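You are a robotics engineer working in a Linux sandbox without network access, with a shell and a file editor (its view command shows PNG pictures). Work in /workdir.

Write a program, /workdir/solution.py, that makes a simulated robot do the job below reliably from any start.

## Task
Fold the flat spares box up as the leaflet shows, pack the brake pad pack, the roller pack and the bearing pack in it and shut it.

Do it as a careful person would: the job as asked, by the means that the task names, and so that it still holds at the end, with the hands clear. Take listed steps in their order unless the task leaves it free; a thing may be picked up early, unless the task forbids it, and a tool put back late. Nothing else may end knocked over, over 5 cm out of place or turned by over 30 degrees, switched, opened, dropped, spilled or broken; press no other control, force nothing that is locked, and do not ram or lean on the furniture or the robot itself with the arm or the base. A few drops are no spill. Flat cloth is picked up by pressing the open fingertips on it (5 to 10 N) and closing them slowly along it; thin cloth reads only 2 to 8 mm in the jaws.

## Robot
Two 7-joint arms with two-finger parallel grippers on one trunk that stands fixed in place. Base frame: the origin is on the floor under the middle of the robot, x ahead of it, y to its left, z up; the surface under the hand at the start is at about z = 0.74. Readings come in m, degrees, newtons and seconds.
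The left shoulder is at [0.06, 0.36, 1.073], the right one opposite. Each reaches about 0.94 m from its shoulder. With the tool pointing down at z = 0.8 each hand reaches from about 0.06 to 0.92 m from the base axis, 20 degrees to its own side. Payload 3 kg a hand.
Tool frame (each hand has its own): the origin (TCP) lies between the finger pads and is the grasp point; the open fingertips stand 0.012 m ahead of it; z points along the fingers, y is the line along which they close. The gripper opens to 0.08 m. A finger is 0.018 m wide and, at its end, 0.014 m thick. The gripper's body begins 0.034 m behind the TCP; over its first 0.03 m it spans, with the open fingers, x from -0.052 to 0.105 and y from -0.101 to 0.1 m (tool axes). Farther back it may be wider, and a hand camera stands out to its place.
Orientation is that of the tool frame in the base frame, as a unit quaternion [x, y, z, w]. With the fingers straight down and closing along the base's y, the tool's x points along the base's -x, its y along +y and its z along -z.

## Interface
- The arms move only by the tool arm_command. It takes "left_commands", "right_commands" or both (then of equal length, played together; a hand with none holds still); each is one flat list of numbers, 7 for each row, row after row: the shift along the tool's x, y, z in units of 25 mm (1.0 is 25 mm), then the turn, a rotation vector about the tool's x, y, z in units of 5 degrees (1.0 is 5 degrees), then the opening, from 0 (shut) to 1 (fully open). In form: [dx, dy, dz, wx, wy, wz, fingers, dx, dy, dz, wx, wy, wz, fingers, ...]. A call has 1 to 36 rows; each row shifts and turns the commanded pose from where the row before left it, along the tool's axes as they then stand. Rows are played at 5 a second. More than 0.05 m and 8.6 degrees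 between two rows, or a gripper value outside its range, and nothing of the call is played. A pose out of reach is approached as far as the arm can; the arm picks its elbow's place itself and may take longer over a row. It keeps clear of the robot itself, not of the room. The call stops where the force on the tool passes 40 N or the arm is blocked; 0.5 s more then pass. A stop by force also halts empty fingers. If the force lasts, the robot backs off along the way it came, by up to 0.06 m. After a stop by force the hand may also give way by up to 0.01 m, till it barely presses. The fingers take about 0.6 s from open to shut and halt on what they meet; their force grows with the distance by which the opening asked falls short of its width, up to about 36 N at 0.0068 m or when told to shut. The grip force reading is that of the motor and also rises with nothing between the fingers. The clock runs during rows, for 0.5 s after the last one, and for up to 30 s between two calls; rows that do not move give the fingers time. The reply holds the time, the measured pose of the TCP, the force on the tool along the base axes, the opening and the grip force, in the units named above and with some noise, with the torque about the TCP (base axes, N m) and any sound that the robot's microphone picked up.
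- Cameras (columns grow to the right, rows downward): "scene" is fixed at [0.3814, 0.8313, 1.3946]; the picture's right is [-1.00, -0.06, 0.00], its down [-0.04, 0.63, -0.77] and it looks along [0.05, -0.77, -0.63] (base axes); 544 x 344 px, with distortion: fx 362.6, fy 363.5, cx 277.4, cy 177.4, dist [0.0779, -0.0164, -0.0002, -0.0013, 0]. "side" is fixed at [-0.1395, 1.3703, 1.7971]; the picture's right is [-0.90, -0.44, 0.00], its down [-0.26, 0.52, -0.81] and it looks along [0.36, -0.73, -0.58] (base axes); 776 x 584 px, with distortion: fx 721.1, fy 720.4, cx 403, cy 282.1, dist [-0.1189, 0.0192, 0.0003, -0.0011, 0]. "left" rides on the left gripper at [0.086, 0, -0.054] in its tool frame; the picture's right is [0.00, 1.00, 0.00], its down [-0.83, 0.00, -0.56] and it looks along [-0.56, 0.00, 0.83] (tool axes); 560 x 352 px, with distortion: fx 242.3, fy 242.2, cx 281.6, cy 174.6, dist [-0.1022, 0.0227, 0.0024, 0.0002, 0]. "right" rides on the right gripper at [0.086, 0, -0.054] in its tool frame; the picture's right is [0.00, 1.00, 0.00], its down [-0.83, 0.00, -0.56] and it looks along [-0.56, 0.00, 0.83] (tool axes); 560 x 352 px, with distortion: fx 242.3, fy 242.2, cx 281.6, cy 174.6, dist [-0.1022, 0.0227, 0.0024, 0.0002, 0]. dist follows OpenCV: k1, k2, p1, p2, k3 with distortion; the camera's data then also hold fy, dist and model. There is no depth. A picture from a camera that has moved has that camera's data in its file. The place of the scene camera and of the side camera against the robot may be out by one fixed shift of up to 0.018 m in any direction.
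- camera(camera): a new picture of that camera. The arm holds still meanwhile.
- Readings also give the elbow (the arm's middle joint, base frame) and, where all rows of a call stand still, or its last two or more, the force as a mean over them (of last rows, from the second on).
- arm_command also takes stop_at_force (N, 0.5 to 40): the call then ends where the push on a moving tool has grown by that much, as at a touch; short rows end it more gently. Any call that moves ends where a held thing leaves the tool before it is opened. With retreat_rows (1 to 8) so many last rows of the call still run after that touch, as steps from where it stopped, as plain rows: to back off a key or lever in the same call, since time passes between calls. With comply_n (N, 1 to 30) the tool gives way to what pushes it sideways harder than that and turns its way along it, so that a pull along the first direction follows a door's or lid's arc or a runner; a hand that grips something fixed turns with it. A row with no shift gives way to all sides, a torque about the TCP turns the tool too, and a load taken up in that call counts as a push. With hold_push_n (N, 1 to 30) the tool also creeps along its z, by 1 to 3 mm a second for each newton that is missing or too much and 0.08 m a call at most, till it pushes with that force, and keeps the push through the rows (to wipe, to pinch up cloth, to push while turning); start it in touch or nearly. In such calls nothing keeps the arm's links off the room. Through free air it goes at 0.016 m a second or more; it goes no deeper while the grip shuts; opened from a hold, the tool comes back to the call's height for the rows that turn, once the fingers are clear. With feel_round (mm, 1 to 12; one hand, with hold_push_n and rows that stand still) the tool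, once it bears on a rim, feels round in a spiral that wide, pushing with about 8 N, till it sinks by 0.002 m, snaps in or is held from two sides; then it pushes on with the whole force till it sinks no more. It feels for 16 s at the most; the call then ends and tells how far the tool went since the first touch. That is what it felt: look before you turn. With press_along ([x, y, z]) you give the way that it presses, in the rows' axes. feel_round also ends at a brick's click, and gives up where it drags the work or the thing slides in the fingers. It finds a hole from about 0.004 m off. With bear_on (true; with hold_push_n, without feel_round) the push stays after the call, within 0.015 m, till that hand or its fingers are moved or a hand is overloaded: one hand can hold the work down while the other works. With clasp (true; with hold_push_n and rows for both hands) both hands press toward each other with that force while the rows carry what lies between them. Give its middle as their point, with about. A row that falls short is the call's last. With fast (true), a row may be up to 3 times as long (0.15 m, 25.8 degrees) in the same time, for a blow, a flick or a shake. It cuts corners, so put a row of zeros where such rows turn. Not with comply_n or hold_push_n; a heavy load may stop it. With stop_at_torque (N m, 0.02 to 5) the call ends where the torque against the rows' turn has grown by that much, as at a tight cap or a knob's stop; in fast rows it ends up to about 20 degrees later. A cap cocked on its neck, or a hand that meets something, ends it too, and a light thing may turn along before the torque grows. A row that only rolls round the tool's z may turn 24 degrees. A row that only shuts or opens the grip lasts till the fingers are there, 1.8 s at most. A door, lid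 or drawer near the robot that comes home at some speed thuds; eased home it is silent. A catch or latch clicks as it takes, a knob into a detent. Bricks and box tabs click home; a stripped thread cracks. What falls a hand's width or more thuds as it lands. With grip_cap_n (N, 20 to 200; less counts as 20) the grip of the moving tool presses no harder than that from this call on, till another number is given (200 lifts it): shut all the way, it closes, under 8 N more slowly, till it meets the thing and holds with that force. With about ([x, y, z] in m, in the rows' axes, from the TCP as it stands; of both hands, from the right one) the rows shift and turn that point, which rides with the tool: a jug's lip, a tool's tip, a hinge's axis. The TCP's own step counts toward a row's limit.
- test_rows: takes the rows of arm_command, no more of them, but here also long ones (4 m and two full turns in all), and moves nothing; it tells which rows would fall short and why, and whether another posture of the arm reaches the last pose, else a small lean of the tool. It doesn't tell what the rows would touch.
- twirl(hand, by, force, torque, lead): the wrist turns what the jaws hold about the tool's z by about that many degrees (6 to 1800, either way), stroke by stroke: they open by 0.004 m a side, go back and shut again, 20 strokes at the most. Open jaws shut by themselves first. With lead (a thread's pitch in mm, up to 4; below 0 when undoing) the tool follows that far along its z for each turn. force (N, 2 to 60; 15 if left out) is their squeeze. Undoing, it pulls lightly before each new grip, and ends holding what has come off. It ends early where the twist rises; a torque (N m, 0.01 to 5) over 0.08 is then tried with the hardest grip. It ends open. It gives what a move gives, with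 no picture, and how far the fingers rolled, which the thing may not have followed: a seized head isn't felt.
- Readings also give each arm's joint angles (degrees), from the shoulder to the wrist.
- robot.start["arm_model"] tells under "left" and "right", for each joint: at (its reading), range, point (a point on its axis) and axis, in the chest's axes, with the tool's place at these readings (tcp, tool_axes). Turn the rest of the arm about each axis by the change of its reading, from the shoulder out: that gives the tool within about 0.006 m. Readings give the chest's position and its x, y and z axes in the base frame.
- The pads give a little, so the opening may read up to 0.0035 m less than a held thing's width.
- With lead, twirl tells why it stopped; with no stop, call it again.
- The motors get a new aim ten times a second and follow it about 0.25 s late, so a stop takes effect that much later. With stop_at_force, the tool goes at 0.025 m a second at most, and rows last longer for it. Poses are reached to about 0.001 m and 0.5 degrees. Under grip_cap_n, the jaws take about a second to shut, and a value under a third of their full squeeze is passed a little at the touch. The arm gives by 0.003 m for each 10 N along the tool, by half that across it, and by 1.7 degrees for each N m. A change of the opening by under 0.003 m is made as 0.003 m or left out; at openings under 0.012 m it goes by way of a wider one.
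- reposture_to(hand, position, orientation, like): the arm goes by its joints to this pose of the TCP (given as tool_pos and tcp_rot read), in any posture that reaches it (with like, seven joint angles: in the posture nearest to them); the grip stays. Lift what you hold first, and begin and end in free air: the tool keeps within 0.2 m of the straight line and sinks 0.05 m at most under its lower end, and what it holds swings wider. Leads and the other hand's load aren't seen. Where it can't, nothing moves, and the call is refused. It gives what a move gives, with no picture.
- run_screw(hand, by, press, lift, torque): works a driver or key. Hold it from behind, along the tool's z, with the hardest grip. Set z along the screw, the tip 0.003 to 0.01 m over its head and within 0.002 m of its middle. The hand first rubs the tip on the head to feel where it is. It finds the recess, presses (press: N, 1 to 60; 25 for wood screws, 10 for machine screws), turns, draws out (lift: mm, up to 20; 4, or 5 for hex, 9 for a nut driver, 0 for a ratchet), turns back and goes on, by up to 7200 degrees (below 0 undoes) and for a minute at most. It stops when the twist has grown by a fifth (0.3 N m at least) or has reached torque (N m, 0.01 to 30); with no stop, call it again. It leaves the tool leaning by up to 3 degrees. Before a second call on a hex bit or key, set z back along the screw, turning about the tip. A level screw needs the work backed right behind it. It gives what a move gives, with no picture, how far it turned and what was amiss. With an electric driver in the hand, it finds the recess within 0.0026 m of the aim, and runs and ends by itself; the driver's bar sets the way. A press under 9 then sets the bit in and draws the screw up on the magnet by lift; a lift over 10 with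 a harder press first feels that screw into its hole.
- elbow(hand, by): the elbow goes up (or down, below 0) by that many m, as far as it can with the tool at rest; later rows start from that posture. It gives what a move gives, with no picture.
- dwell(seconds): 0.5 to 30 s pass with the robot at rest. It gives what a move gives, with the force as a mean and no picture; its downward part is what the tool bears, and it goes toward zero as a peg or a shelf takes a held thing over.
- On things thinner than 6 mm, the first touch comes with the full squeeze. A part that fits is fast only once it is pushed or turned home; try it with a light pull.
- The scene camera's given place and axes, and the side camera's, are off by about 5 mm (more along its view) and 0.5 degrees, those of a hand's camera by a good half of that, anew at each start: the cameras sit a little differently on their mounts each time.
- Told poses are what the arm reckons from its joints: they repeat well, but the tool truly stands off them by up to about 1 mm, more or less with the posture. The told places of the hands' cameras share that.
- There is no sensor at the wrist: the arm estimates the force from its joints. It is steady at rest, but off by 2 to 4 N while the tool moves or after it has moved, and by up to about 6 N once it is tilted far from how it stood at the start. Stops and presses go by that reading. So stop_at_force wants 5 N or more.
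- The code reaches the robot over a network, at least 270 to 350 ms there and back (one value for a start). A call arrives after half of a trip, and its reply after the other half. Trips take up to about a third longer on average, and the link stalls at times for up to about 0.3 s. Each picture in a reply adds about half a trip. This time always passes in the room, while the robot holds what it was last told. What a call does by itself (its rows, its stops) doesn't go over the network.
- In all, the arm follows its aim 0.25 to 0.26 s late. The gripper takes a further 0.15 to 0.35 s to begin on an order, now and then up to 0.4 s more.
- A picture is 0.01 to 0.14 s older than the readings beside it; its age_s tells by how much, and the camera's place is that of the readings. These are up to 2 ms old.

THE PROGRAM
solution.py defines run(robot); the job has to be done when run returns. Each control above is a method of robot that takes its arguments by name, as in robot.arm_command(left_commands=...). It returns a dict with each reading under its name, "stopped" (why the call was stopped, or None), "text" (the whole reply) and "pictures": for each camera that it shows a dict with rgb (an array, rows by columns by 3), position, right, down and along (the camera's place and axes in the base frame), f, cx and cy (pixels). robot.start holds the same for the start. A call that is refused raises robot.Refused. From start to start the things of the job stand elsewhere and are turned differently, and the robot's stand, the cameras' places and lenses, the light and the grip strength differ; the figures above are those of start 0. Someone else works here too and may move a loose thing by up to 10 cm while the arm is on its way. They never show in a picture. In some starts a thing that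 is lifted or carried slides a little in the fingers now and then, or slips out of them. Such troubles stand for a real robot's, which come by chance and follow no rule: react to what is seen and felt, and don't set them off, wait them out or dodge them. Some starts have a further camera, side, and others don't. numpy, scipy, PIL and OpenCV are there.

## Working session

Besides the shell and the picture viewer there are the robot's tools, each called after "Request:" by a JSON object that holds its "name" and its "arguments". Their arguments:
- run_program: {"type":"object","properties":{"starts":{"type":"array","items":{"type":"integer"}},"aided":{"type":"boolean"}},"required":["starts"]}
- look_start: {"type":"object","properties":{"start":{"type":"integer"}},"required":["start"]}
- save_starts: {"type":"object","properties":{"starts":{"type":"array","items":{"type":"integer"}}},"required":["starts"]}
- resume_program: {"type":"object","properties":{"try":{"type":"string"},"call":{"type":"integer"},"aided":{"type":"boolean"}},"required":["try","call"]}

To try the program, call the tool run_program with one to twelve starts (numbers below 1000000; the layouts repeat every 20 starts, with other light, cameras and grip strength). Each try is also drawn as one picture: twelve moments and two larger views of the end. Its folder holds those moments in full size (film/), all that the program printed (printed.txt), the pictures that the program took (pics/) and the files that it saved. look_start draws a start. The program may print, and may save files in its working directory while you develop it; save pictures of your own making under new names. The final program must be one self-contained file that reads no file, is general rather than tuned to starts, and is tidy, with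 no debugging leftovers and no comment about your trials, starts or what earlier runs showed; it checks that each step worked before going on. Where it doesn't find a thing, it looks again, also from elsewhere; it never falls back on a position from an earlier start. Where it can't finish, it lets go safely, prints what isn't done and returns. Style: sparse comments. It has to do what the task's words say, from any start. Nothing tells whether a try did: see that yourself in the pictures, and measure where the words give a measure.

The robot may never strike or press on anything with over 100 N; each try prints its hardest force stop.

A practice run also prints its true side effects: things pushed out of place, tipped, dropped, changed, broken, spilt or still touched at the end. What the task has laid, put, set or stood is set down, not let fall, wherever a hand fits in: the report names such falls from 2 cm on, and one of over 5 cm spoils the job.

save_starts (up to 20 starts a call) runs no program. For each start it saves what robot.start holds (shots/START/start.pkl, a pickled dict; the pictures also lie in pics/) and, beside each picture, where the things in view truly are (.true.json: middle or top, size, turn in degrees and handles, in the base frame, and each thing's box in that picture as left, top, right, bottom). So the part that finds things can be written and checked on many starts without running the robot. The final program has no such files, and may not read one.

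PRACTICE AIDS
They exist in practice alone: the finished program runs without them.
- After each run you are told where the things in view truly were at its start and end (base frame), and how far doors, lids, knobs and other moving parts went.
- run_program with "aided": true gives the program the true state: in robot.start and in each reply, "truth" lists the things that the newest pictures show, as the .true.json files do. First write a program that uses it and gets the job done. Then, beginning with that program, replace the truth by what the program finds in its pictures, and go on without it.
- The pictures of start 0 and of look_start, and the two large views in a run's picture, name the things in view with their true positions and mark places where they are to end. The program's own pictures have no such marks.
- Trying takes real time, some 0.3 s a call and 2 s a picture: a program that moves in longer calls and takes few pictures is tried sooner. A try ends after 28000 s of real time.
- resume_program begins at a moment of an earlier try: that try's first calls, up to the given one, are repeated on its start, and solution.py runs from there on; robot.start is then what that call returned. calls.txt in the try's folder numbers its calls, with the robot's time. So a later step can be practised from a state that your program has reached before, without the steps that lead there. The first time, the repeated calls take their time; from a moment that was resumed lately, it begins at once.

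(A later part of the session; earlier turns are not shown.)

View /tmp/m_scene.png

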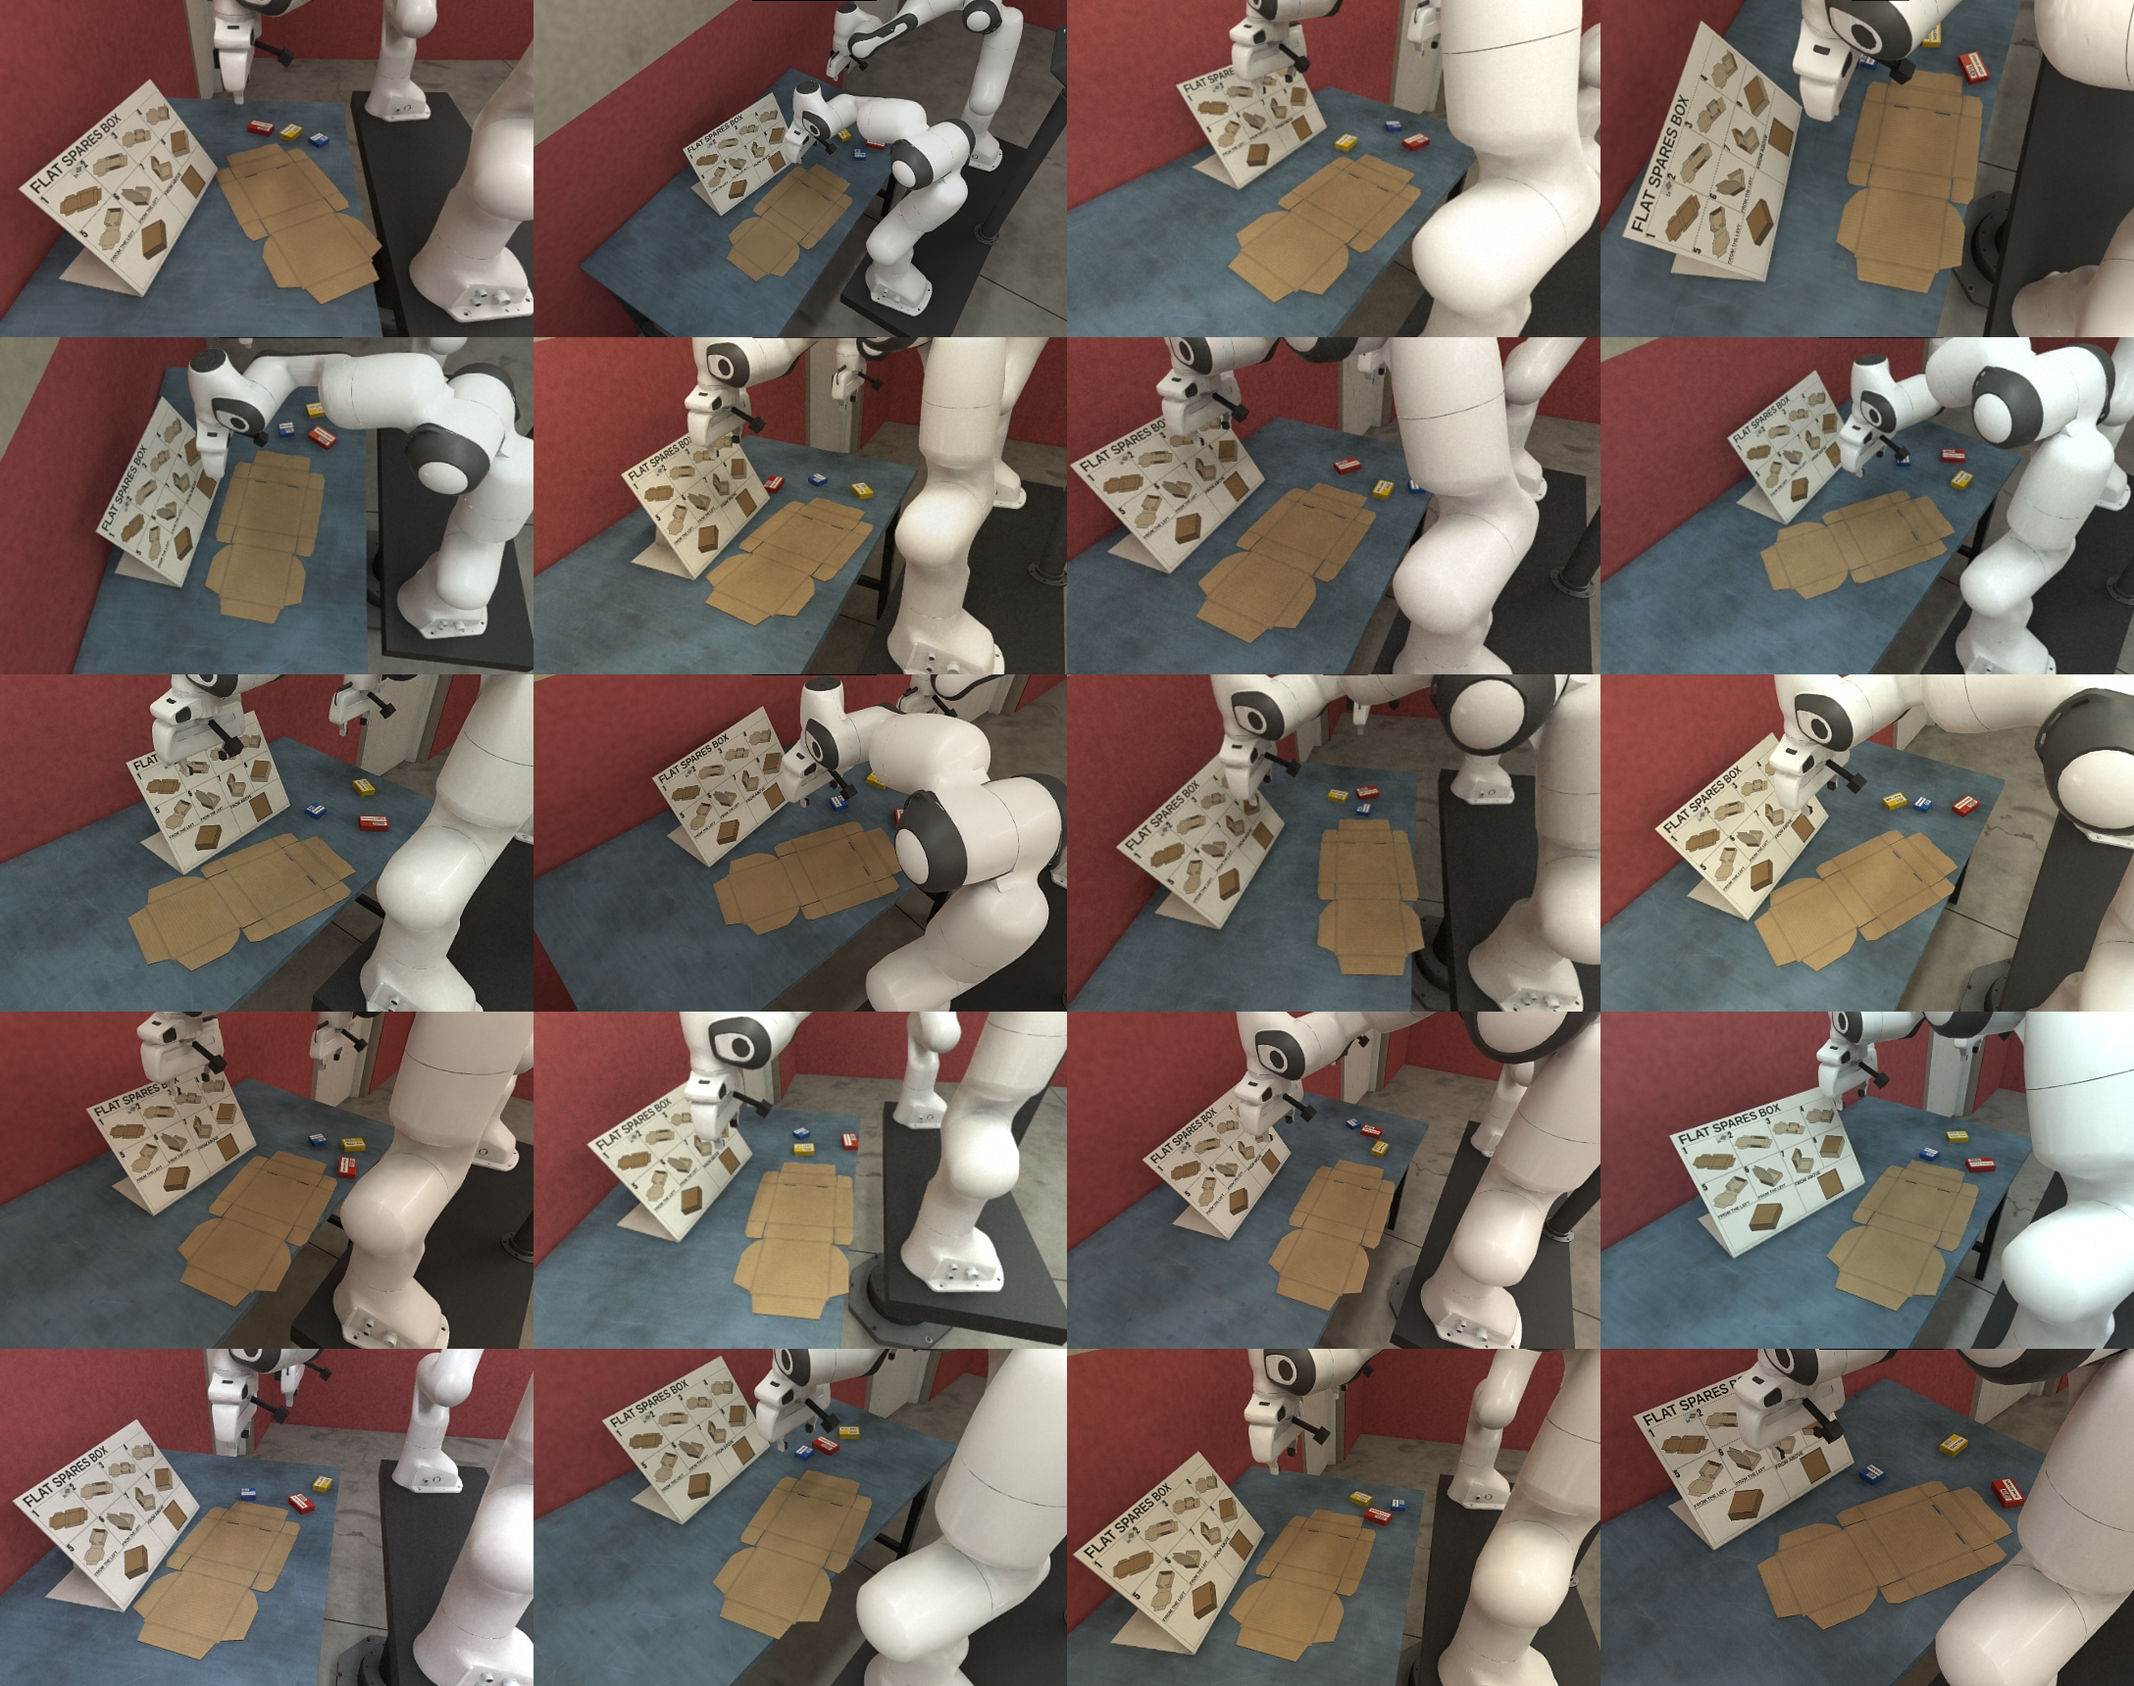

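```bash
cd /workdir; python3 -c "
import json,glob,numpy as np
for i in [2,6,18,0]:
  th={}
  for f in glob.glob(f'shots/{i}/pics/*.true.json'):
    for t in json.load(open(f))['things']: th[t['name']]=t
  b=th['flat spares box']; c=np.array(b['centre']); a=np.radians(b['yaw']); R=np.array([[np.cos(a),-np.sin(a),0],[np.sin(a),np.cos(a),0],[0,0,1]])
  print(i,b)
  for n,t in sorted(th.items()):
    if 'pivot' in t: print('  ',n,'c',np.round(R.T@(t['centre']-c),3),'piv',np.round(R.T@(t['pivot']-c),3),'ax',np.round(R.T@t['axis'],2),t['now'],t['shut_open'],[np.round(R.T@(h-c),3) for h in t.get('handles',[])])
"
python3 -c "
from PIL import Image
a=Image.open('shots/18/pics/000_scene.png').crop((0,90,220,320)).resize((1100,1150),Image.LANCZOS); a.save('/tmp/a.png')
"
```

```text
2 {'name': 'flat spares box', 'centre': [0.449, 0.109, 0.741], 'size': [0.183, 0.173, 0.003], 'yaw': -1.0, 'tilt': 0, 'foot_top_z': [0.74, 0.743]}
   flat spares box back wall c [0.    0.114 0.   ] piv [-0.001  0.087  0.   ] ax [1.   0.01 0.  ] -0.0 [90.0, 0.0] []
   flat spares box front wall c [ 0.001 -0.113  0.   ] piv [ 0.002 -0.086  0.   ] ax [-1.   -0.01  0.  ] -0.0 [90.0, 0.0] []
   flat spares box inner wall c [ 0.002 -0.172  0.   ] piv [ 0.002 -0.146  0.   ] ax [-1.   -0.01  0.  ] -0.0 [90.0, 0.0] [array([ 0.002, -0.19 ,  0.   ])]
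   flat spares box left front ear c [-0.117 -0.113  0.   ] piv [-0.118 -0.084  0.   ] ax [-1.   -0.01  0.  ] -0.0 [90.0, 0.0] [array([-0.106, -0.136,  0.   ])]
   flat spares box lid c [-0.001  0.222  0.   ] piv [-0.    0.14  0.  ] ax [1.   0.01 0.  ] 0.0 [90.0, 0.0] []
   flat spares box right back ear c [0.118 0.114 0.   ] piv [0.119 0.084 0.   ] ax [1.   0.01 0.  ] 0.0 [90.0, 0.0] [array([0.113, 0.136, 0.   ])]
   flat spares box right front ear c [ 0.119 -0.111  0.   ] piv [ 0.119 -0.082  0.   ] ax [-1.   -0.01  0.  ] -0.0 [90.0, 0.0] [array([ 0.115, -0.134,  0.   ])]
   flat spares box right lid wing c [0.106 0.226 0.   ] piv [0.086 0.223 0.   ] ax [ 0.01 -1.    0.  ] 0.0 [90.0, 0.0] [array([0.123, 0.238, 0.   ])]
   flat spares box right side c [0.119 0.001 0.   ] piv [0.092 0.001 0.   ] ax [ 0.01 -1.    0.  ] 0.0 [90.0, 0.0] []
   flat spares box wall top c [ 0.001 -0.143  0.   ] piv [ 0.001 -0.139  0.   ] ax [-1.   -0.01  0.  ] -0.0 [90.0, 0.0] []
6 {'name': 'flat spares box', 'centre': [0.466, 0.101, 0.741], 'size': [0.183, 0.173, 0.003], 'yaw': -1.0, 'tilt': 0, 'foot_top_z': [0.74, 0.743]}
   flat spares box back wall c [0.001 0.113 0.   ] piv [0.    0.086 0.   ] ax [ 1. -0.  0.] -0.0 [90.0, 0.0] []
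   flat spares box front wall c [-0.    -0.114  0.   ] piv [-0.    -0.087  0.   ] ax [-1.  0.  0.] -0.0 [90.0, 0.0] []
   flat spares box inner wall c [-0.001 -0.173  0.   ] piv [-0.    -0.147  0.   ] ax [-1.  0.  0.] -0.0 [90.0, 0.0] [array([-0.001, -0.191,  0.   ])]
   flat spares box left front ear c [-0.118 -0.112  0.   ] piv [-0.12  -0.083  0.   ] ax [-1.  0.  0.] -0.0 [90.0, 0.0] [array([-0.108, -0.135,  0.   ])]
   flat spares box lid c [0.001 0.221 0.   ] piv [0.001 0.139 0.   ] ax [ 1. -0.  0.] 0.0 [90.0, 0.0] []
   flat spares box right back ear c [0.119 0.112 0.   ] piv [0.12  0.082 0.   ] ax [ 1. -0.  0.] 0.0 [90.0, 0.0] [array([0.115, 0.134, 0.   ])]
   flat spares box right front ear c [ 0.118 -0.113  0.   ] piv [ 0.118 -0.084  0.   ] ax [-1.  0.  0.] -0.0 [90.0, 0.0] [array([ 0.113, -0.136,  0.   ])]
   flat spares box right lid wing c [0.109 0.224 0.   ] piv [0.088 0.221 0.   ] ax [-0. -1.  0.] 0.0 [90.0, 0.0] [array([0.125, 0.236, 0.   ])]
   flat spares box right side c [ 0.118 -0.001  0.   ] piv [ 0.092 -0.     0.   ] ax [-0. -1.  0.] 0.0 [90.0, 0.0] []
   flat spares box wall top c [-0.001 -0.143  0.   ] piv [-0.001 -0.14   0.   ] ax [-1.  0.  0.] -0.0 [90.0, 0.0] []
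18 {'name': 'flat spares box', 'centre': [0.482, 0.086, 0.741], 'size': [0.183, 0.173, 0.003], 'yaw': -1.0, 'tilt': 0, 'foot_top_z': [0.74, 0.743], 'box': [159, -13, 301, 109]}
   flat spares box back wall c [0.001 0.113 0.   ] piv [0.    0.086 0.001] ax [ 1. -0.  0.] -0.0 [90.0, 0.0] []
   flat spares box front wall c [-0.    -0.114  0.   ] piv [-0.    -0.087  0.   ] ax [-1.  0.  0.] 0.0 [90.0, 0.0] []
   flat spares box left back ear c [-0.117  0.113  0.001] piv [-0.118  0.084  0.001] ax [ 1. -0.  0.] 0.0 [90.0, 0.0] [array([-0.106,  0.135,  0.001])]
   flat spares box left side c [-0.118 -0.     0.   ] piv [-0.091  0.     0.   ] ax [0. 1. 0.] 0.0 [90.0, 0.0] []
   flat spares box lid c [0.001 0.221 0.   ] piv [0.001 0.139 0.   ] ax [ 1. -0.  0.] 0.0 [90.0, 0.0] []
   flat spares box right back ear c [0.119 0.112 0.001] piv [0.12  0.082 0.001] ax [ 1. -0.  0.] 0.0 [90.0, 0.0] [array([0.115, 0.134, 0.001])]
   flat spares box right front ear c [ 0.118 -0.113  0.   ] piv [ 0.118 -0.084  0.   ] ax [-1.  0.  0.] 0.0 [90.0, 0.0] [array([ 0.113, -0.136,  0.   ])]
   flat spares box right lid wing c [0.109 0.224 0.   ] piv [0.088 0.221 0.   ] ax [-0. -1.  0.] 0.0 [90.0, 0.0] [array([0.126, 0.236, 0.   ])]
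   flat spares box right side c [ 0.118 -0.001  0.001] piv [ 0.092 -0.     0.001] ax [-0. -1.  0.] 0.0 [90.0, 0.0] []
   flat spares box wall top c [-0.001 -0.143  0.   ] piv [-0.001 -0.14   0.   ] ax [-1.  0.  0.] 0.0 [90.0, 0.0] []
0 {'name': 'flat spares box', 'centre': [0.424, 0.101, 0.741], 'size': [0.183, 0.173, 0.003], 'yaw': 28.0, 'tilt': 0, 'foot_top_z': [0.74, 0.743], 'box': [165, -12, 353, 111]}
   flat spares box back wall c [-0.     0.112  0.   ] piv [-0.001  0.086  0.   ] ax [1. 0. 0.] -0.0 [90.0, 0.0] []
   flat spares box front wall c [ 0.001 -0.114  0.   ] piv [ 0.    -0.087  0.   ] ax [-1. -0.  0.] -0.0 [90.0, 0.0] []
   flat spares box inner wall c [ 0.001 -0.173  0.   ] piv [ 0.001 -0.147  0.   ] ax [-1. -0.  0.] -0.0 [90.0, 0.0] [array([ 0.001, -0.191,  0.   ])]
   flat spares box left back ear c [-0.118  0.112  0.   ] piv [-0.119  0.083  0.   ] ax [1. 0. 0.] 0.0 [90.0, 0.0] [array([-0.108,  0.134,  0.   ])]
   flat spares box left front ear c [-0.117 -0.113  0.   ] piv [-0.118 -0.084  0.   ] ax [-1. -0.  0.] -0.0 [90.0, 0.0] [array([-0.106, -0.136,  0.   ])]
   flat spares box left side c [-0.118 -0.001  0.   ] piv [-0.091 -0.001  0.   ] ax [-0.  1.  0.] 0.0 [90.0, 0.0] []
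   flat spares box right back ear c [0.118 0.113 0.   ] piv [0.119 0.083 0.   ] ax [1. 0. 0.] 0.0 [90.0, 0.0] [array([0.114, 0.135, 0.   ])]
   flat spares box right front ear c [ 0.119 -0.113  0.   ] piv [ 0.119 -0.083  0.   ] ax [-1. -0.  0.] -0.0 [90.0, 0.0] [array([ 0.115, -0.136,  0.   ])]
   flat spares box right side c [0.118 0.001 0.   ] piv [ 0.092 -0.     0.   ] ax [ 0. -1.  0.] 0.0 [90.0, 0.0] []
   flat spares box wall top c [ 0.001 -0.143  0.   ] piv [ 0.001 -0.14   0.   ] ax [-1. -0.  0.] -0.0 [90.0, 0.0] []
```

View /tmp/a.png

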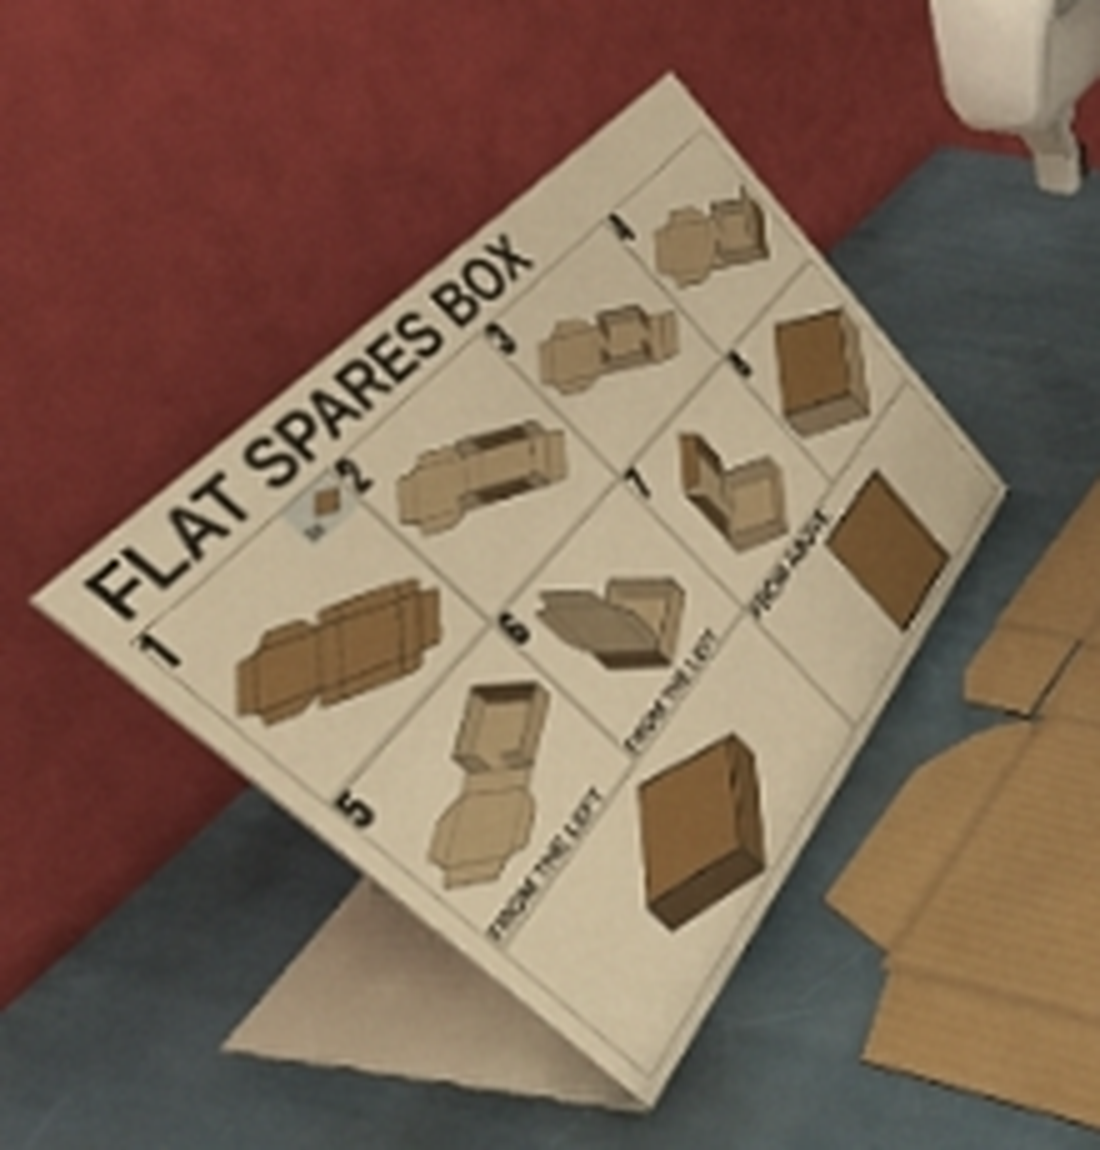

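```bash
mkdir -p /workdir/dev && cd /workdir && cat > dev/base0.py <<'EOF'
import numpy as np, json, pickle
from scipy.spatial.transform import Rotation as Rot, Slerp
from PIL import Image

def unit(v):
    v=np.asarray(v,float); return v/np.linalg.norm(v)
def frame(z,x):
    z=unit(z); x=np.asarray(x,float); x=unit(x-z*(x@z)); return np.column_stack([x,np.cross(z,x),z])
class Rig:
    def __init__(s,robot):
        s.r=robot; s.last=robot.start; s.cmd={}; s.g={}
        for h in('left','right'):
            s.cmd[h]=s.meas(h); s.g[h]=min(1,robot.start[h+'_finger_gap']/0.08)
    def meas(s,h):
        return np.array(s.last[h+'_tool_pos'],float),Rot.from_quat(s.last[h+'_tcp_rot']).as_matrix()
    def go(s,h,p,R,g=None,step=0.04,ang=8,**kw):
        p0,R0=s.cmd[h]; p=np.asarray(p,float)
        if g is not None: s.g[h]=g
        rv=Rot.from_matrix(R0.T@R).as_rotvec()
        n=int(max(1,np.ceil(np.linalg.norm(p-p0)/step),np.ceil(np.degrees(np.linalg.norm(rv))/ang)))
        rows=[]; Rk=R0
        for k in range(n):
            rows.append(list(Rk.T@(p-p0)/n/0.025)+list(np.degrees(rv)/n/5)+[s.g[h]])
            Rk=Rk@Rot.from_rotvec(rv/n).as_matrix()
        for k in range(0,n,36):
            s.last=s.r.arm_command(**{h+'_commands':[float(x) for r in rows[k:k+36] for x in r]},**kw)
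        s.cmd[h]=(p,R)
        m=s.meas(h)
        print(h,'t',s.last['t'],'err',np.round((m[0]-p)*1000,1),np.round(np.degrees(Rot.from_matrix(m[1]@R.T).as_rotvec()),1),s.last['stopped'],list(s.last.get('pictures',{})),s.last[h+'_joint angles'])
        return s.last
CAM_P=np.array([0.086,0,-0.054]); CAM_R=np.column_stack([[0,1,0],unit([-0.827,0,-0.562]),unit([-0.562,0,0.827])])
def cam_pose(pos,along,down):
    z=unit(along); y=np.asarray(down,float); y=unit(y-z*(y@z)); C=np.column_stack([np.cross(y,z),y,z])
    R=C@CAM_R.T
    return np.asarray(pos)-R@CAM_P,R
EOF
cat dev/base0.py > solution.py; cat >> solution.py <<'EOF'
def run(robot):
    g=Rig(robot)
    T={t['name']:t for t in robot.start['truth']}
    print(robot.start['truth'])
    L=T['leaflet']; c=np.array(L['centre']); a=np.radians(L['yaw'])
    ex=np.array([np.cos(a),np.sin(a),0]); ey=np.array([-np.sin(a),np.cos(a),0])
    n=unit(-ey*0.85+np.array([0,0,0.5])); up=unit(ey*0.5+np.array([0,0,0.85]))
    face=c-ey*0.01
    for d,du,dx in [(0.27,0,0),(0.17,0.04,-0.1),(0.17,0.04,0.1)]:
        al=unit(-n+np.array([0,0,-0.35]))
        p,R=cam_pose(face+up*du+ex*dx-al*d,al,[0,0,1])
        print(p,R)
        r=g.go('left',p,R)
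        print(r['text'])
        r=robot.camera(camera='left')
    B=T['flat spares box']; c=np.array(B['centre']); a=np.radians(B['yaw'])
    ex=np.array([np.cos(a),np.sin(a),0]); ey=np.array([-np.sin(a),np.cos(a),0])
    for dy,h in [(0.08,0.33),(0.24,0.22),(-0.08,0.22)]:
        al=unit([0.2,0,-1])
        p,R=cam_pose(c+ey*dy-al*h,al,ex)
        g.go('left',p,R)
        r=robot.camera(camera='left')
        print(r['truth'])
EOF
```

```text
(no output)
```

Request:
{"name": "run_program", "arguments": {"starts": [2], "aided": true}}

```text
start 2: the program ran to its end; ended at 17 s after 12 calls; force stops 0; side effects: none; picture: runs/002_start2/film.png
truly, at the start (base frame, m): flat spares box middle [0.449, 0.109, 0.741], turned -1.0 degrees; brake pad pack middle [0.438, -0.238, 0.75], turned -107.0 degrees; flat spares box inside top [0.449, 0.111, 0.743], turned -1.0 degrees; roller pack middle [0.619, -0.097, 0.75], turned -84.0 degrees; bearing pack middle [0.553, -0.288, 0.749], turned -136.0 degrees; leaflet middle [0.822, 0.07, 0.873], turned -86.0 degrees; flat spares box right side middle [0.568, 0.108, 0.741], turned to 0.0 degrees (shut 90.0, open 0.0); flat spares box right back ear middle [0.569, 0.221, 0.741], turned to 0.0 degrees (shut 90.0, open 0.0); flat spares box right front ear middle [0.566, -0.004, 0.741], turned to -0.0 degrees (shut 90.0, open 0.0); flat spares box right lid wing middle [0.559, 0.333, 0.741], turned to 0.0 degrees (shut 90.0, open 0.0); flat spares box inner wall middle [0.448, -0.063, 0.741], turned to -0.0 degrees (shut 90.0, open 0.0); flat spares box back wall middle [0.451, 0.223, 0.741], turned to -0.0 degrees (shut 90.0, open 0.0); flat spares box wall top middle [0.448, -0.034, 0.741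], turned to -0.0 degrees (shut 90.0, open 0.0); flat spares box front wall middle [0.448, -0.004, 0.741], turned to -0.0 degrees (shut 90.0, open 0.0); flat spares box lid middle [0.452, 0.331, 0.741], turned to 0.0 degrees (shut 90.0, open 0.0); flat spares box left front ear middle [0.33, -0.002, 0.741], turned to -0.0 degrees (shut 90.0, open 0.0)
truly, at the end (base frame, m): flat spares box middle [0.449, 0.109, 0.741], turned -1.0 degrees; brake pad pack middle [0.438, -0.238, 0.75], turned -107.0 degrees; flat spares box inside top [0.449, 0.111, 0.743], turned -1.0 degrees; roller pack middle [0.619, -0.097, 0.75], turned -84.0 degrees; bearing pack middle [0.553, -0.288, 0.749], turned -136.0 degrees; flat spares box front wall middle [0.448, -0.004, 0.741], turned to -0.0 degrees (shut 90.0, open 0.0); flat spares box wall top middle [0.448, -0.034, 0.741], turned to -0.0 degrees (shut 90.0, open 0.0); flat spares box right side middle [0.568, 0.108, 0.741], turned to 0.0 degrees (shut 90.0, open 0.0); flat spares box inner wall middle [0.448, -0.063, 0.741], turned to -0.0 degrees (shut 90.0, open 0.0); flat spares box right front ear middle [0.566, -0.004, 0.741], turned to -0.0 degrees (shut 90.0, open 0.0); flat spares box left side middle [0.331, 0.11, 0.741], turned to 0.0 degrees (shut 90.0, open 0.0); flat spares box left front ear middle [0.33, -0.002, 0.741], turned to -0.0 degrees (shut 90.0, open 0.0); flat spares box back wall middle [0.451, 0.223, 0.741], turned to -0.0 degrees (shut 90.0, open 0.0); flat spares box right back ear middle [0.569, 0.221, 0.741], turned to 0.0 degrees (shut 90.0, open 0.0); flat spares box left back ear middle [0.333, 0.223, 0.741], turned to 0.0 degrees (shut 90.0, open 0.0); flat spares box lid middle [0.452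, 0.331, 0.741], turned to 0.0 degrees (shut 90.0, open 0.0)
truly, parts that move: flat spares box right side turns from 90 (shut) to 0 (open) degrees: 0 at the start, 0 to 0 on the way, 0 at the end; flat spares box right back ear turns from 90 (shut) to 0 (open) degrees: 0 at the start, 0 to 0 on the way, 0 at the end; flat spares box right front ear turns from 90 (shut) to 0 (open) degrees: -0 at the start, -0 to -0 on the way, -0 at the end; flat spares box right lid wing turns from 90 (shut) to 0 (open) degrees: 0 at the start, 0 to 0 on the way, 0 at the end; flat spares box inner wall turns from 90 (shut) to 0 (open) degrees: -0 at the start, -0 to -0 on the way, -0 at the end; flat spares box back wall turns from 90 (shut) to 0 (open) degrees: -0 at the start, -0 to -0 on the way, -0 at the end; flat spares box wall top turns from 90 (shut) to 0 (open) degrees: -0 at the start, -0 to -0 on the way, -0 at the end; flat spares box front wall turns from 90 (shut) to 0 (open) degrees: -0 at the start, -0 to -0 on the way, -0 at the end
0.75], 'size': [0.068, 0.046, 0.02], 'yaw': -84.0, 'tilt': 0, 'foot_top_z': [0.74, 0.76]}, {'name': 'bearing pack', 'centre': [0.553, -0.288, 0.749], 'size': [0.048, 0.048, 0.019], 'yaw': -136.0, 'tilt': 0, 'foot_top_z': [0.74, 0.759]}, {'name': 'flat spares box front wall', 'centre': [0.448, -0.004, 0.741], 'moves': 'turns', 'axis': [-1.0, 0.01, 0.0], 'pivot': [0.449, 0.023, 0.741], 'now': -0.0, 'shut_open': [90.0, 0.0]}, {'name': 'flat spares box wall top', 'centre': [0.448, -0.034, 0.741], 'moves': 'turns', 'axis': [-1.0, 0.01, 0.0], 'pivot': [0.448, -0.03, 0.741], 'now': -0.0, 'shut_open': [90.0, 0.0]}, {'name': 'flat spares box right side', 'centre': [0.568, 0.108, 0.741], 'moves': 'turns', 'axis': [-0.01, -1.0, 0.0], 'pivot': [0.541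, 0.108, 0.741], 'now': 0.0, 'shut_open': [90.0, 0.0]}, {'name': 'flat spares box inner wall', 'centre': [0.448, -0.063, 0.741], 'handles': [[0.448, -0.081, 0.741]], 'moves': 'turns', 'axis': [-1.0, 0.01, 0.0], 'pivot': [0.448, -0.037, 0.741], 'now': -0.0, 'shut_open': [90.0, 0.0]}, {'name': 'flat spares box right front ear', 'centre': [0.566, -0.004, 0.741], 'handles': [[0.562, -0.027, 0.741]], 'moves': 'turns', 'axis': [-1.0, 0.01, 0.0], 'pivot': [0.567, 0.025, 0.741], 'now': -0.0, 'shut_open': [90.0, 0.0]}, {'name': 'flat spares box left side', 'centre': [0.331, 0.11, 0.741], 'moves': 'turns', 'axis': [0.01, 1.0, 0.0], 'pivot': [0.358, 0.11, 0.741], 'now': 0.0, 'shut_open': [90.0, 0.0]}, {'name': 'flat spares box left front ear', 'centre': [0.33, -0.002, 0.741], 'handles': [[0.341, -0.025, 0.741]], 'moves': 'turns', 'axis': [-1.0, 0.01, 0.0], 'pivot': [0.33, 0.027, 0.741], 'now': -0.0, 'shut_open': [90.0, 0.0]}, {'name': 'flat spares box back wall', 'centre': [0.451, 0.223, 0.741], 'moves': 'turns', 'axis': [1.0, -0.01, 0.0], 'pivot': [0.45, 0.196, 0.741], 'now': -0.0, 'shut_open': [90.0, 0.0]}, {'name': 'flat spares box right back ear', 'centre': [0.569, 0.221, 0.741], 'handles': [[0.564, 0.243, 0.741]], 'moves': 'turns', 'axis': [1.0, -0.01, 0.0], 'pivot': [0.569, 0.191, 0.741], 'now': 0.0, 'shut_open': [90.0, 0.0]}, {'name': 'flat spares box left back ear', 'centre': [0.333, 0.223, 0.741], 'handles': [[0.343, 0.245, 0.741]], 'moves': 'turns', 'axis': [1.0, -0.01, 0.0], 'pivot': [0.331, 0.194, 0.741], 'now': 0.0, 'shut_open': [90.0, 0.0]}, {'name': 'flat spares box lid', 'centre': [0.452, 0.331, 0.741], 'moves': 'turns', 'axis': [1.0, -0.01, 0.0], 'pivot': [0.451, 0.249, 0.741], 'now': 0.0, 'shut_open': [90.0, 0.0]}]
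```

```bash
cd /workdir; ls -R runs | head -60; cut -c1-300 runs/002_start2/printed.txt | head -90; cat runs/002_start2/calls.txt | cut -c1-200
```

```text
runs:
002_start2

runs/002_start2:
calls.txt
film
film.png
pics
printed.txt
solution.py

runs/002_start2/film:
00_0s.png
01_0s.png
02_6s.png
03_6s.png
04_6s.png
05_11s.png
06_11s.png
07_17s.png
08_17s.png
09_17s.png
10_17s.png
11_17s.png

runs/002_start2/pics:
000_left.json
000_left.png
000_right.json
000_right.png
000_scene.json
000_scene.png
000_side.json
000_side.png
002_left.json
002_left.png
004_left.json
004_left.png
007_left.json
007_left.png
009_left.json
009_left.png
012_left.json
012_left.png
015_left.json
015_left.png
[{'name': 'flat spares box', 'centre': [0.449, 0.109, 0.741], 'size': [0.183, 0.173, 0.003], 'yaw': -1.0, 'tilt': 0, 'foot_top_z': [0.74, 0.743]}, {'name': 'brake pad pack', 'centre': [0.438, -0.238, 0.75], 'size': [0.08, 0.05, 0.021], 'yaw': -107.0, 'tilt': 0, 'foot_top_z': [0.74, 0.761]}, {'name':
[0.71549757 0.06255262 1.02671636] [[-9.79351580e-01 -6.97564737e-02  1.89748562e-01]
 [-6.84829338e-02  9.97564050e-01  1.32685120e-02]
 [-1.90211908e-01  6.93889390e-18 -9.81743057e-01]]
left t 1.4 err [-0.2  0.1  0.1] [-0.  -0.1  0.1] None [] [20.8, 27.4, 5.7, 89.6, -9.9, 53.8, 35.0]
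t: 1.4
left_tool_pos: [0.7153, 0.0627, 1.0268]
left_tcp_rot: [-0.036, 0.995, 0.003, 0.096]
left_contact_force: [0.5, 0.3, -0.4]
left_torque: [0.05, 0.0, -0.01]
left_finger_gap: 0.0801
left_grip_force: 0.1
left_joint angles: [20.8, 27.4, 5.7, 89.6, -9.9, 53.8, 35.0]
left_elbow: [0.2611, 0.2751, 1.3158]
right_tool_pos: [0.4519, -0.2461, 1.0469]
right_tcp_rot: [0.0, 1.0, 0.0, 0.0]
right_contact_force: [1.5, -1.1, -0.7]
right_torque: [0.14, 0.14, 0.0]
right_finger_gap: 0.0801
right_grip_force: 0.0
right_joint angles: [10.5, -22.8, 5.5, 146.1, 2.6, 56.7, 14.2]
right_elbow: [0.0121, -0.361, 1.396]
left joints allow a turn about the tool's z of: [260.0, -90.0]
chest position: [-0.0001, -0.0002, 1.073]
chest axes: [[1.0, -0.0002, 0.0], [0.0002, 1.0, 0.0001], [0.0, -0.0001, 1.0]]
[0.79949312 0.16867036 0.99068548] [[-9.79351580e-01 -6.97564737e-02  1.89748562e-01]
 [-6.84829338e-02  9.97564050e-01  1.32685120e-02]
 [-1.90211908e-01  6.93889390e-18 -9.81743057e-01]]
left t 3.5 err [-0.3  0.7  0. ] [-0.2  0.1  0. ] None [] [12.1, 37.8, 4.0, 78.2, -7.3, 54.0, 22.8]
t: 3.5
left_tool_pos: [0.7992, 0.1694, 0.9907]
left_tcp_rot: [-0.035, 0.995, 0.002, 0.095]
left_contact_force: [-0.5, -1.4, 0.5]
left_torque: [0.18, -0.14, 0.1]
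left_finger_gap: 0.0801
left_grip_force: 0.1
left_joint angles: [12.1, 37.8, 4.0, 78.2, -7.3, 54.0, 22.8]
left_elbow: [0.3121, 0.3002, 1.272]
right_tool_pos: [0.4516, -0.2458, 1.0471]
right_tcp_rot: [0.0, 1.0, 0.0, 0.0]
right_contact_force: [2.0, -1.0, -0.9]
right_torque: [0.11, 0.24, -0.01]
right_finger_gap: 0.0801
right_grip_force: 0.1
right_joint angles: [10.5, -22.8, 5.5, 146.1, 2.6, 56.7, 14.2]
right_elbow: [0.0121, -0.361, 1.396]
left joints allow a turn about the tool's z of: [250.0, -110.0]
chest position: [-0.0003, -0.0002, 1.073]
chest axes: [[1.0, 0.0, 0.0002], [0.0, 1.0, 0.0001], [-0.0002, -0.0001, 1.0]]
[ 0.81344442 -0.03084245  0.99068548] [[-9.79351580e-01 -6.97564737e-02  1.89748562e-01]
 [-6.84829338e-02  9.97564050e-01  1.32685120e-02]
 [-1.90211908e-01  6.93889390e-18 -9.81743057e-01]]
left t 6.1 err [-3.1 30.4 -0.6] [-0.2 -0.1  0. ] None [] [26.5, 67.3, 1.3, 26.0, -7.0, 77.3, 32.1]
t: 6.1
left_tool_pos: [0.8103, -0.0004, 0.9901]
left_tcp_rot: [-0.035, 0.995, 0.002, 0.096]
left_contact_force: [0.7, 0.2, 0.9]
left_torque: [0.03, 0.01, 0.05]
left_finger_gap: 0.0801
left_grip_force: 0.0
left_joint angles: [26.5, 67.3, 1.3, 26.0, -7.0, 77.3, 32.1]
left_elbow: [0.348, 0.214, 1.1188]
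left hand out of reach, approached as far as the arm can: row 5 (row 5: the arm is stretched; short by 0.031 m and 0.0 degrees)
right_tool_pos: [0.4518, -0.2459, 1.0471]
right_tcp_rot: [0.0, 1.0, 0.0, 0.0]
right_contact_force: [1.3, 0.5, 1.0]
right_torque: [-0.06, 0.09, 0.03]
right_finger_gap: 0.0801
right_grip_force: 0.1
right_joint angles: [10.5, -22.8, 5.5, 146.1, 2.6, 56.7, 14.2]
right_elbow: [0.0121, -0.361, 1.396]
left joints allow a turn about the tool's z of: [240.0, -90.0]
chest position: [-0.0001, -0.0001, 1.073]
chest axes: [[1.0, -0.0001, 0.0], [0.0001, 1.0, 0.0], [0.0, 0.0, 1.0]]
left t 10.8 err [-2.5 29.8 -0.2] [ 0.2 -0.  -0.1] None [] [17.5, -4.3, 0.3, 135.3, 6.4, 71.3, 13.4]
[{'name': 'flat spares box', 'centre': [0.449, 0.109, 0.741], 'size': [0.183, 0.173, 0.003], 'yaw': -1.0, 'tilt': 0, 'foot_top_z': [0.74, 0.743]}, {'name': 'brake pad pack', 'centre': [0.438, -0.238, 0.75], 'size': [0.08, 0.05, 0.021], 'yaw': -107.0, 'tilt': 0, 'foot_top_z': [0.74, 0.761]}, {'name':
left t 13.1 err [-2.9 30.7 -0.4] [ 0.   0.1 -0.1] None [] [7.0, 8.2, -9.1, 138.7, -0.3, 56.1, -3.1]
[{'name': 'flat spares box', 'centre': [0.449, 0.109, 0.741], 'size': [0.183, 0.173, 0.003], 'yaw': -1.0, 'tilt': 0, 'foot_top_z': [0.74, 0.743]}, {'name': 'brake pad pack', 'centre': [0.438, -0.238, 0.75], 'size': [0.08, 0.05, 0.021], 'yaw': -107.0, 'tilt': 0, 'foot_top_z': [0.74, 0.761]}, {'name':
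left t 16.7 err [-2.7 32.   0.4] [ 0.2 -0.  -0.1] None [] [25.3, 19.3, 8.1, 122.3, 10.6, 58.7, 25.3]
[{'name': 'flat spares box', 'centre': [0.449, 0.109, 0.741], 'size': [0.183, 0.173, 0.003], 'yaw': -1.0, 'tilt': 0, 'foot_top_z': [0.74, 0.743]}, {'name': 'brake pad pack', 'centre': [0.438, -0.238, 0.75], 'size': [0.08, 0.05, 0.021], 'yaw': -107.0, 'tilt': 0, 'foot_top_z': [0.74, 0.761]}, {'name':
1 1.4 s arm_command
2 1.7 s camera
3 3.5 s arm_command
4 3.8 s camera
5 6.1 s arm_command
6 6.4 s camera
7 10.8 s arm_command
8 11.1 s camera
9 13.1 s arm_command
10 13.4 s camera
11 16.7 s arm_command
12 17.0 s camera
```

View /workdir/runs/002_start2/film.png

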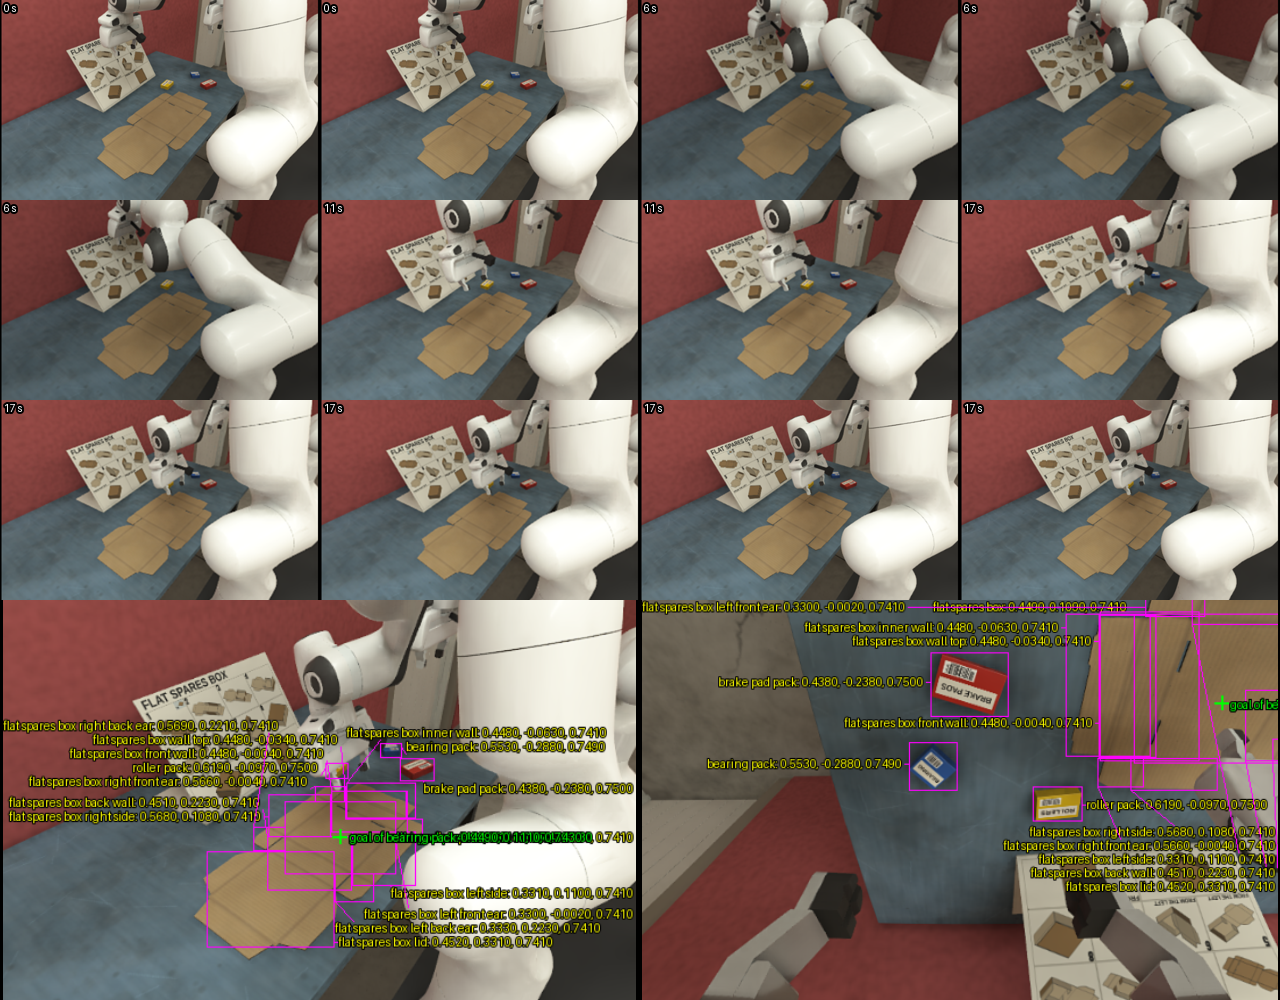

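```bash
cd /workdir; python3 -c "
from PIL import Image
M=Image.new('RGB',(1120*1,704*3))
for k,n in enumerate(['002','004','007']):
    M.paste(Image.open(f'runs/002_start2/pics/{n}_left.png').rotate(180).resize((1120,704),Image.LANCZOS),(0,704*k))
M.save('/tmp/a.png')
M=Image.new('RGB',(1120*1,704*3))
for k,n in enumerate(['009','012','015']):
    M.paste(Image.open(f'runs/002_start2/pics/{n}_left.png').rotate(180).resize((1120,704),Image.LANCZOS),(0,704*k))
M.save('/tmp/b.png')
"
```

```text
(no output)
```

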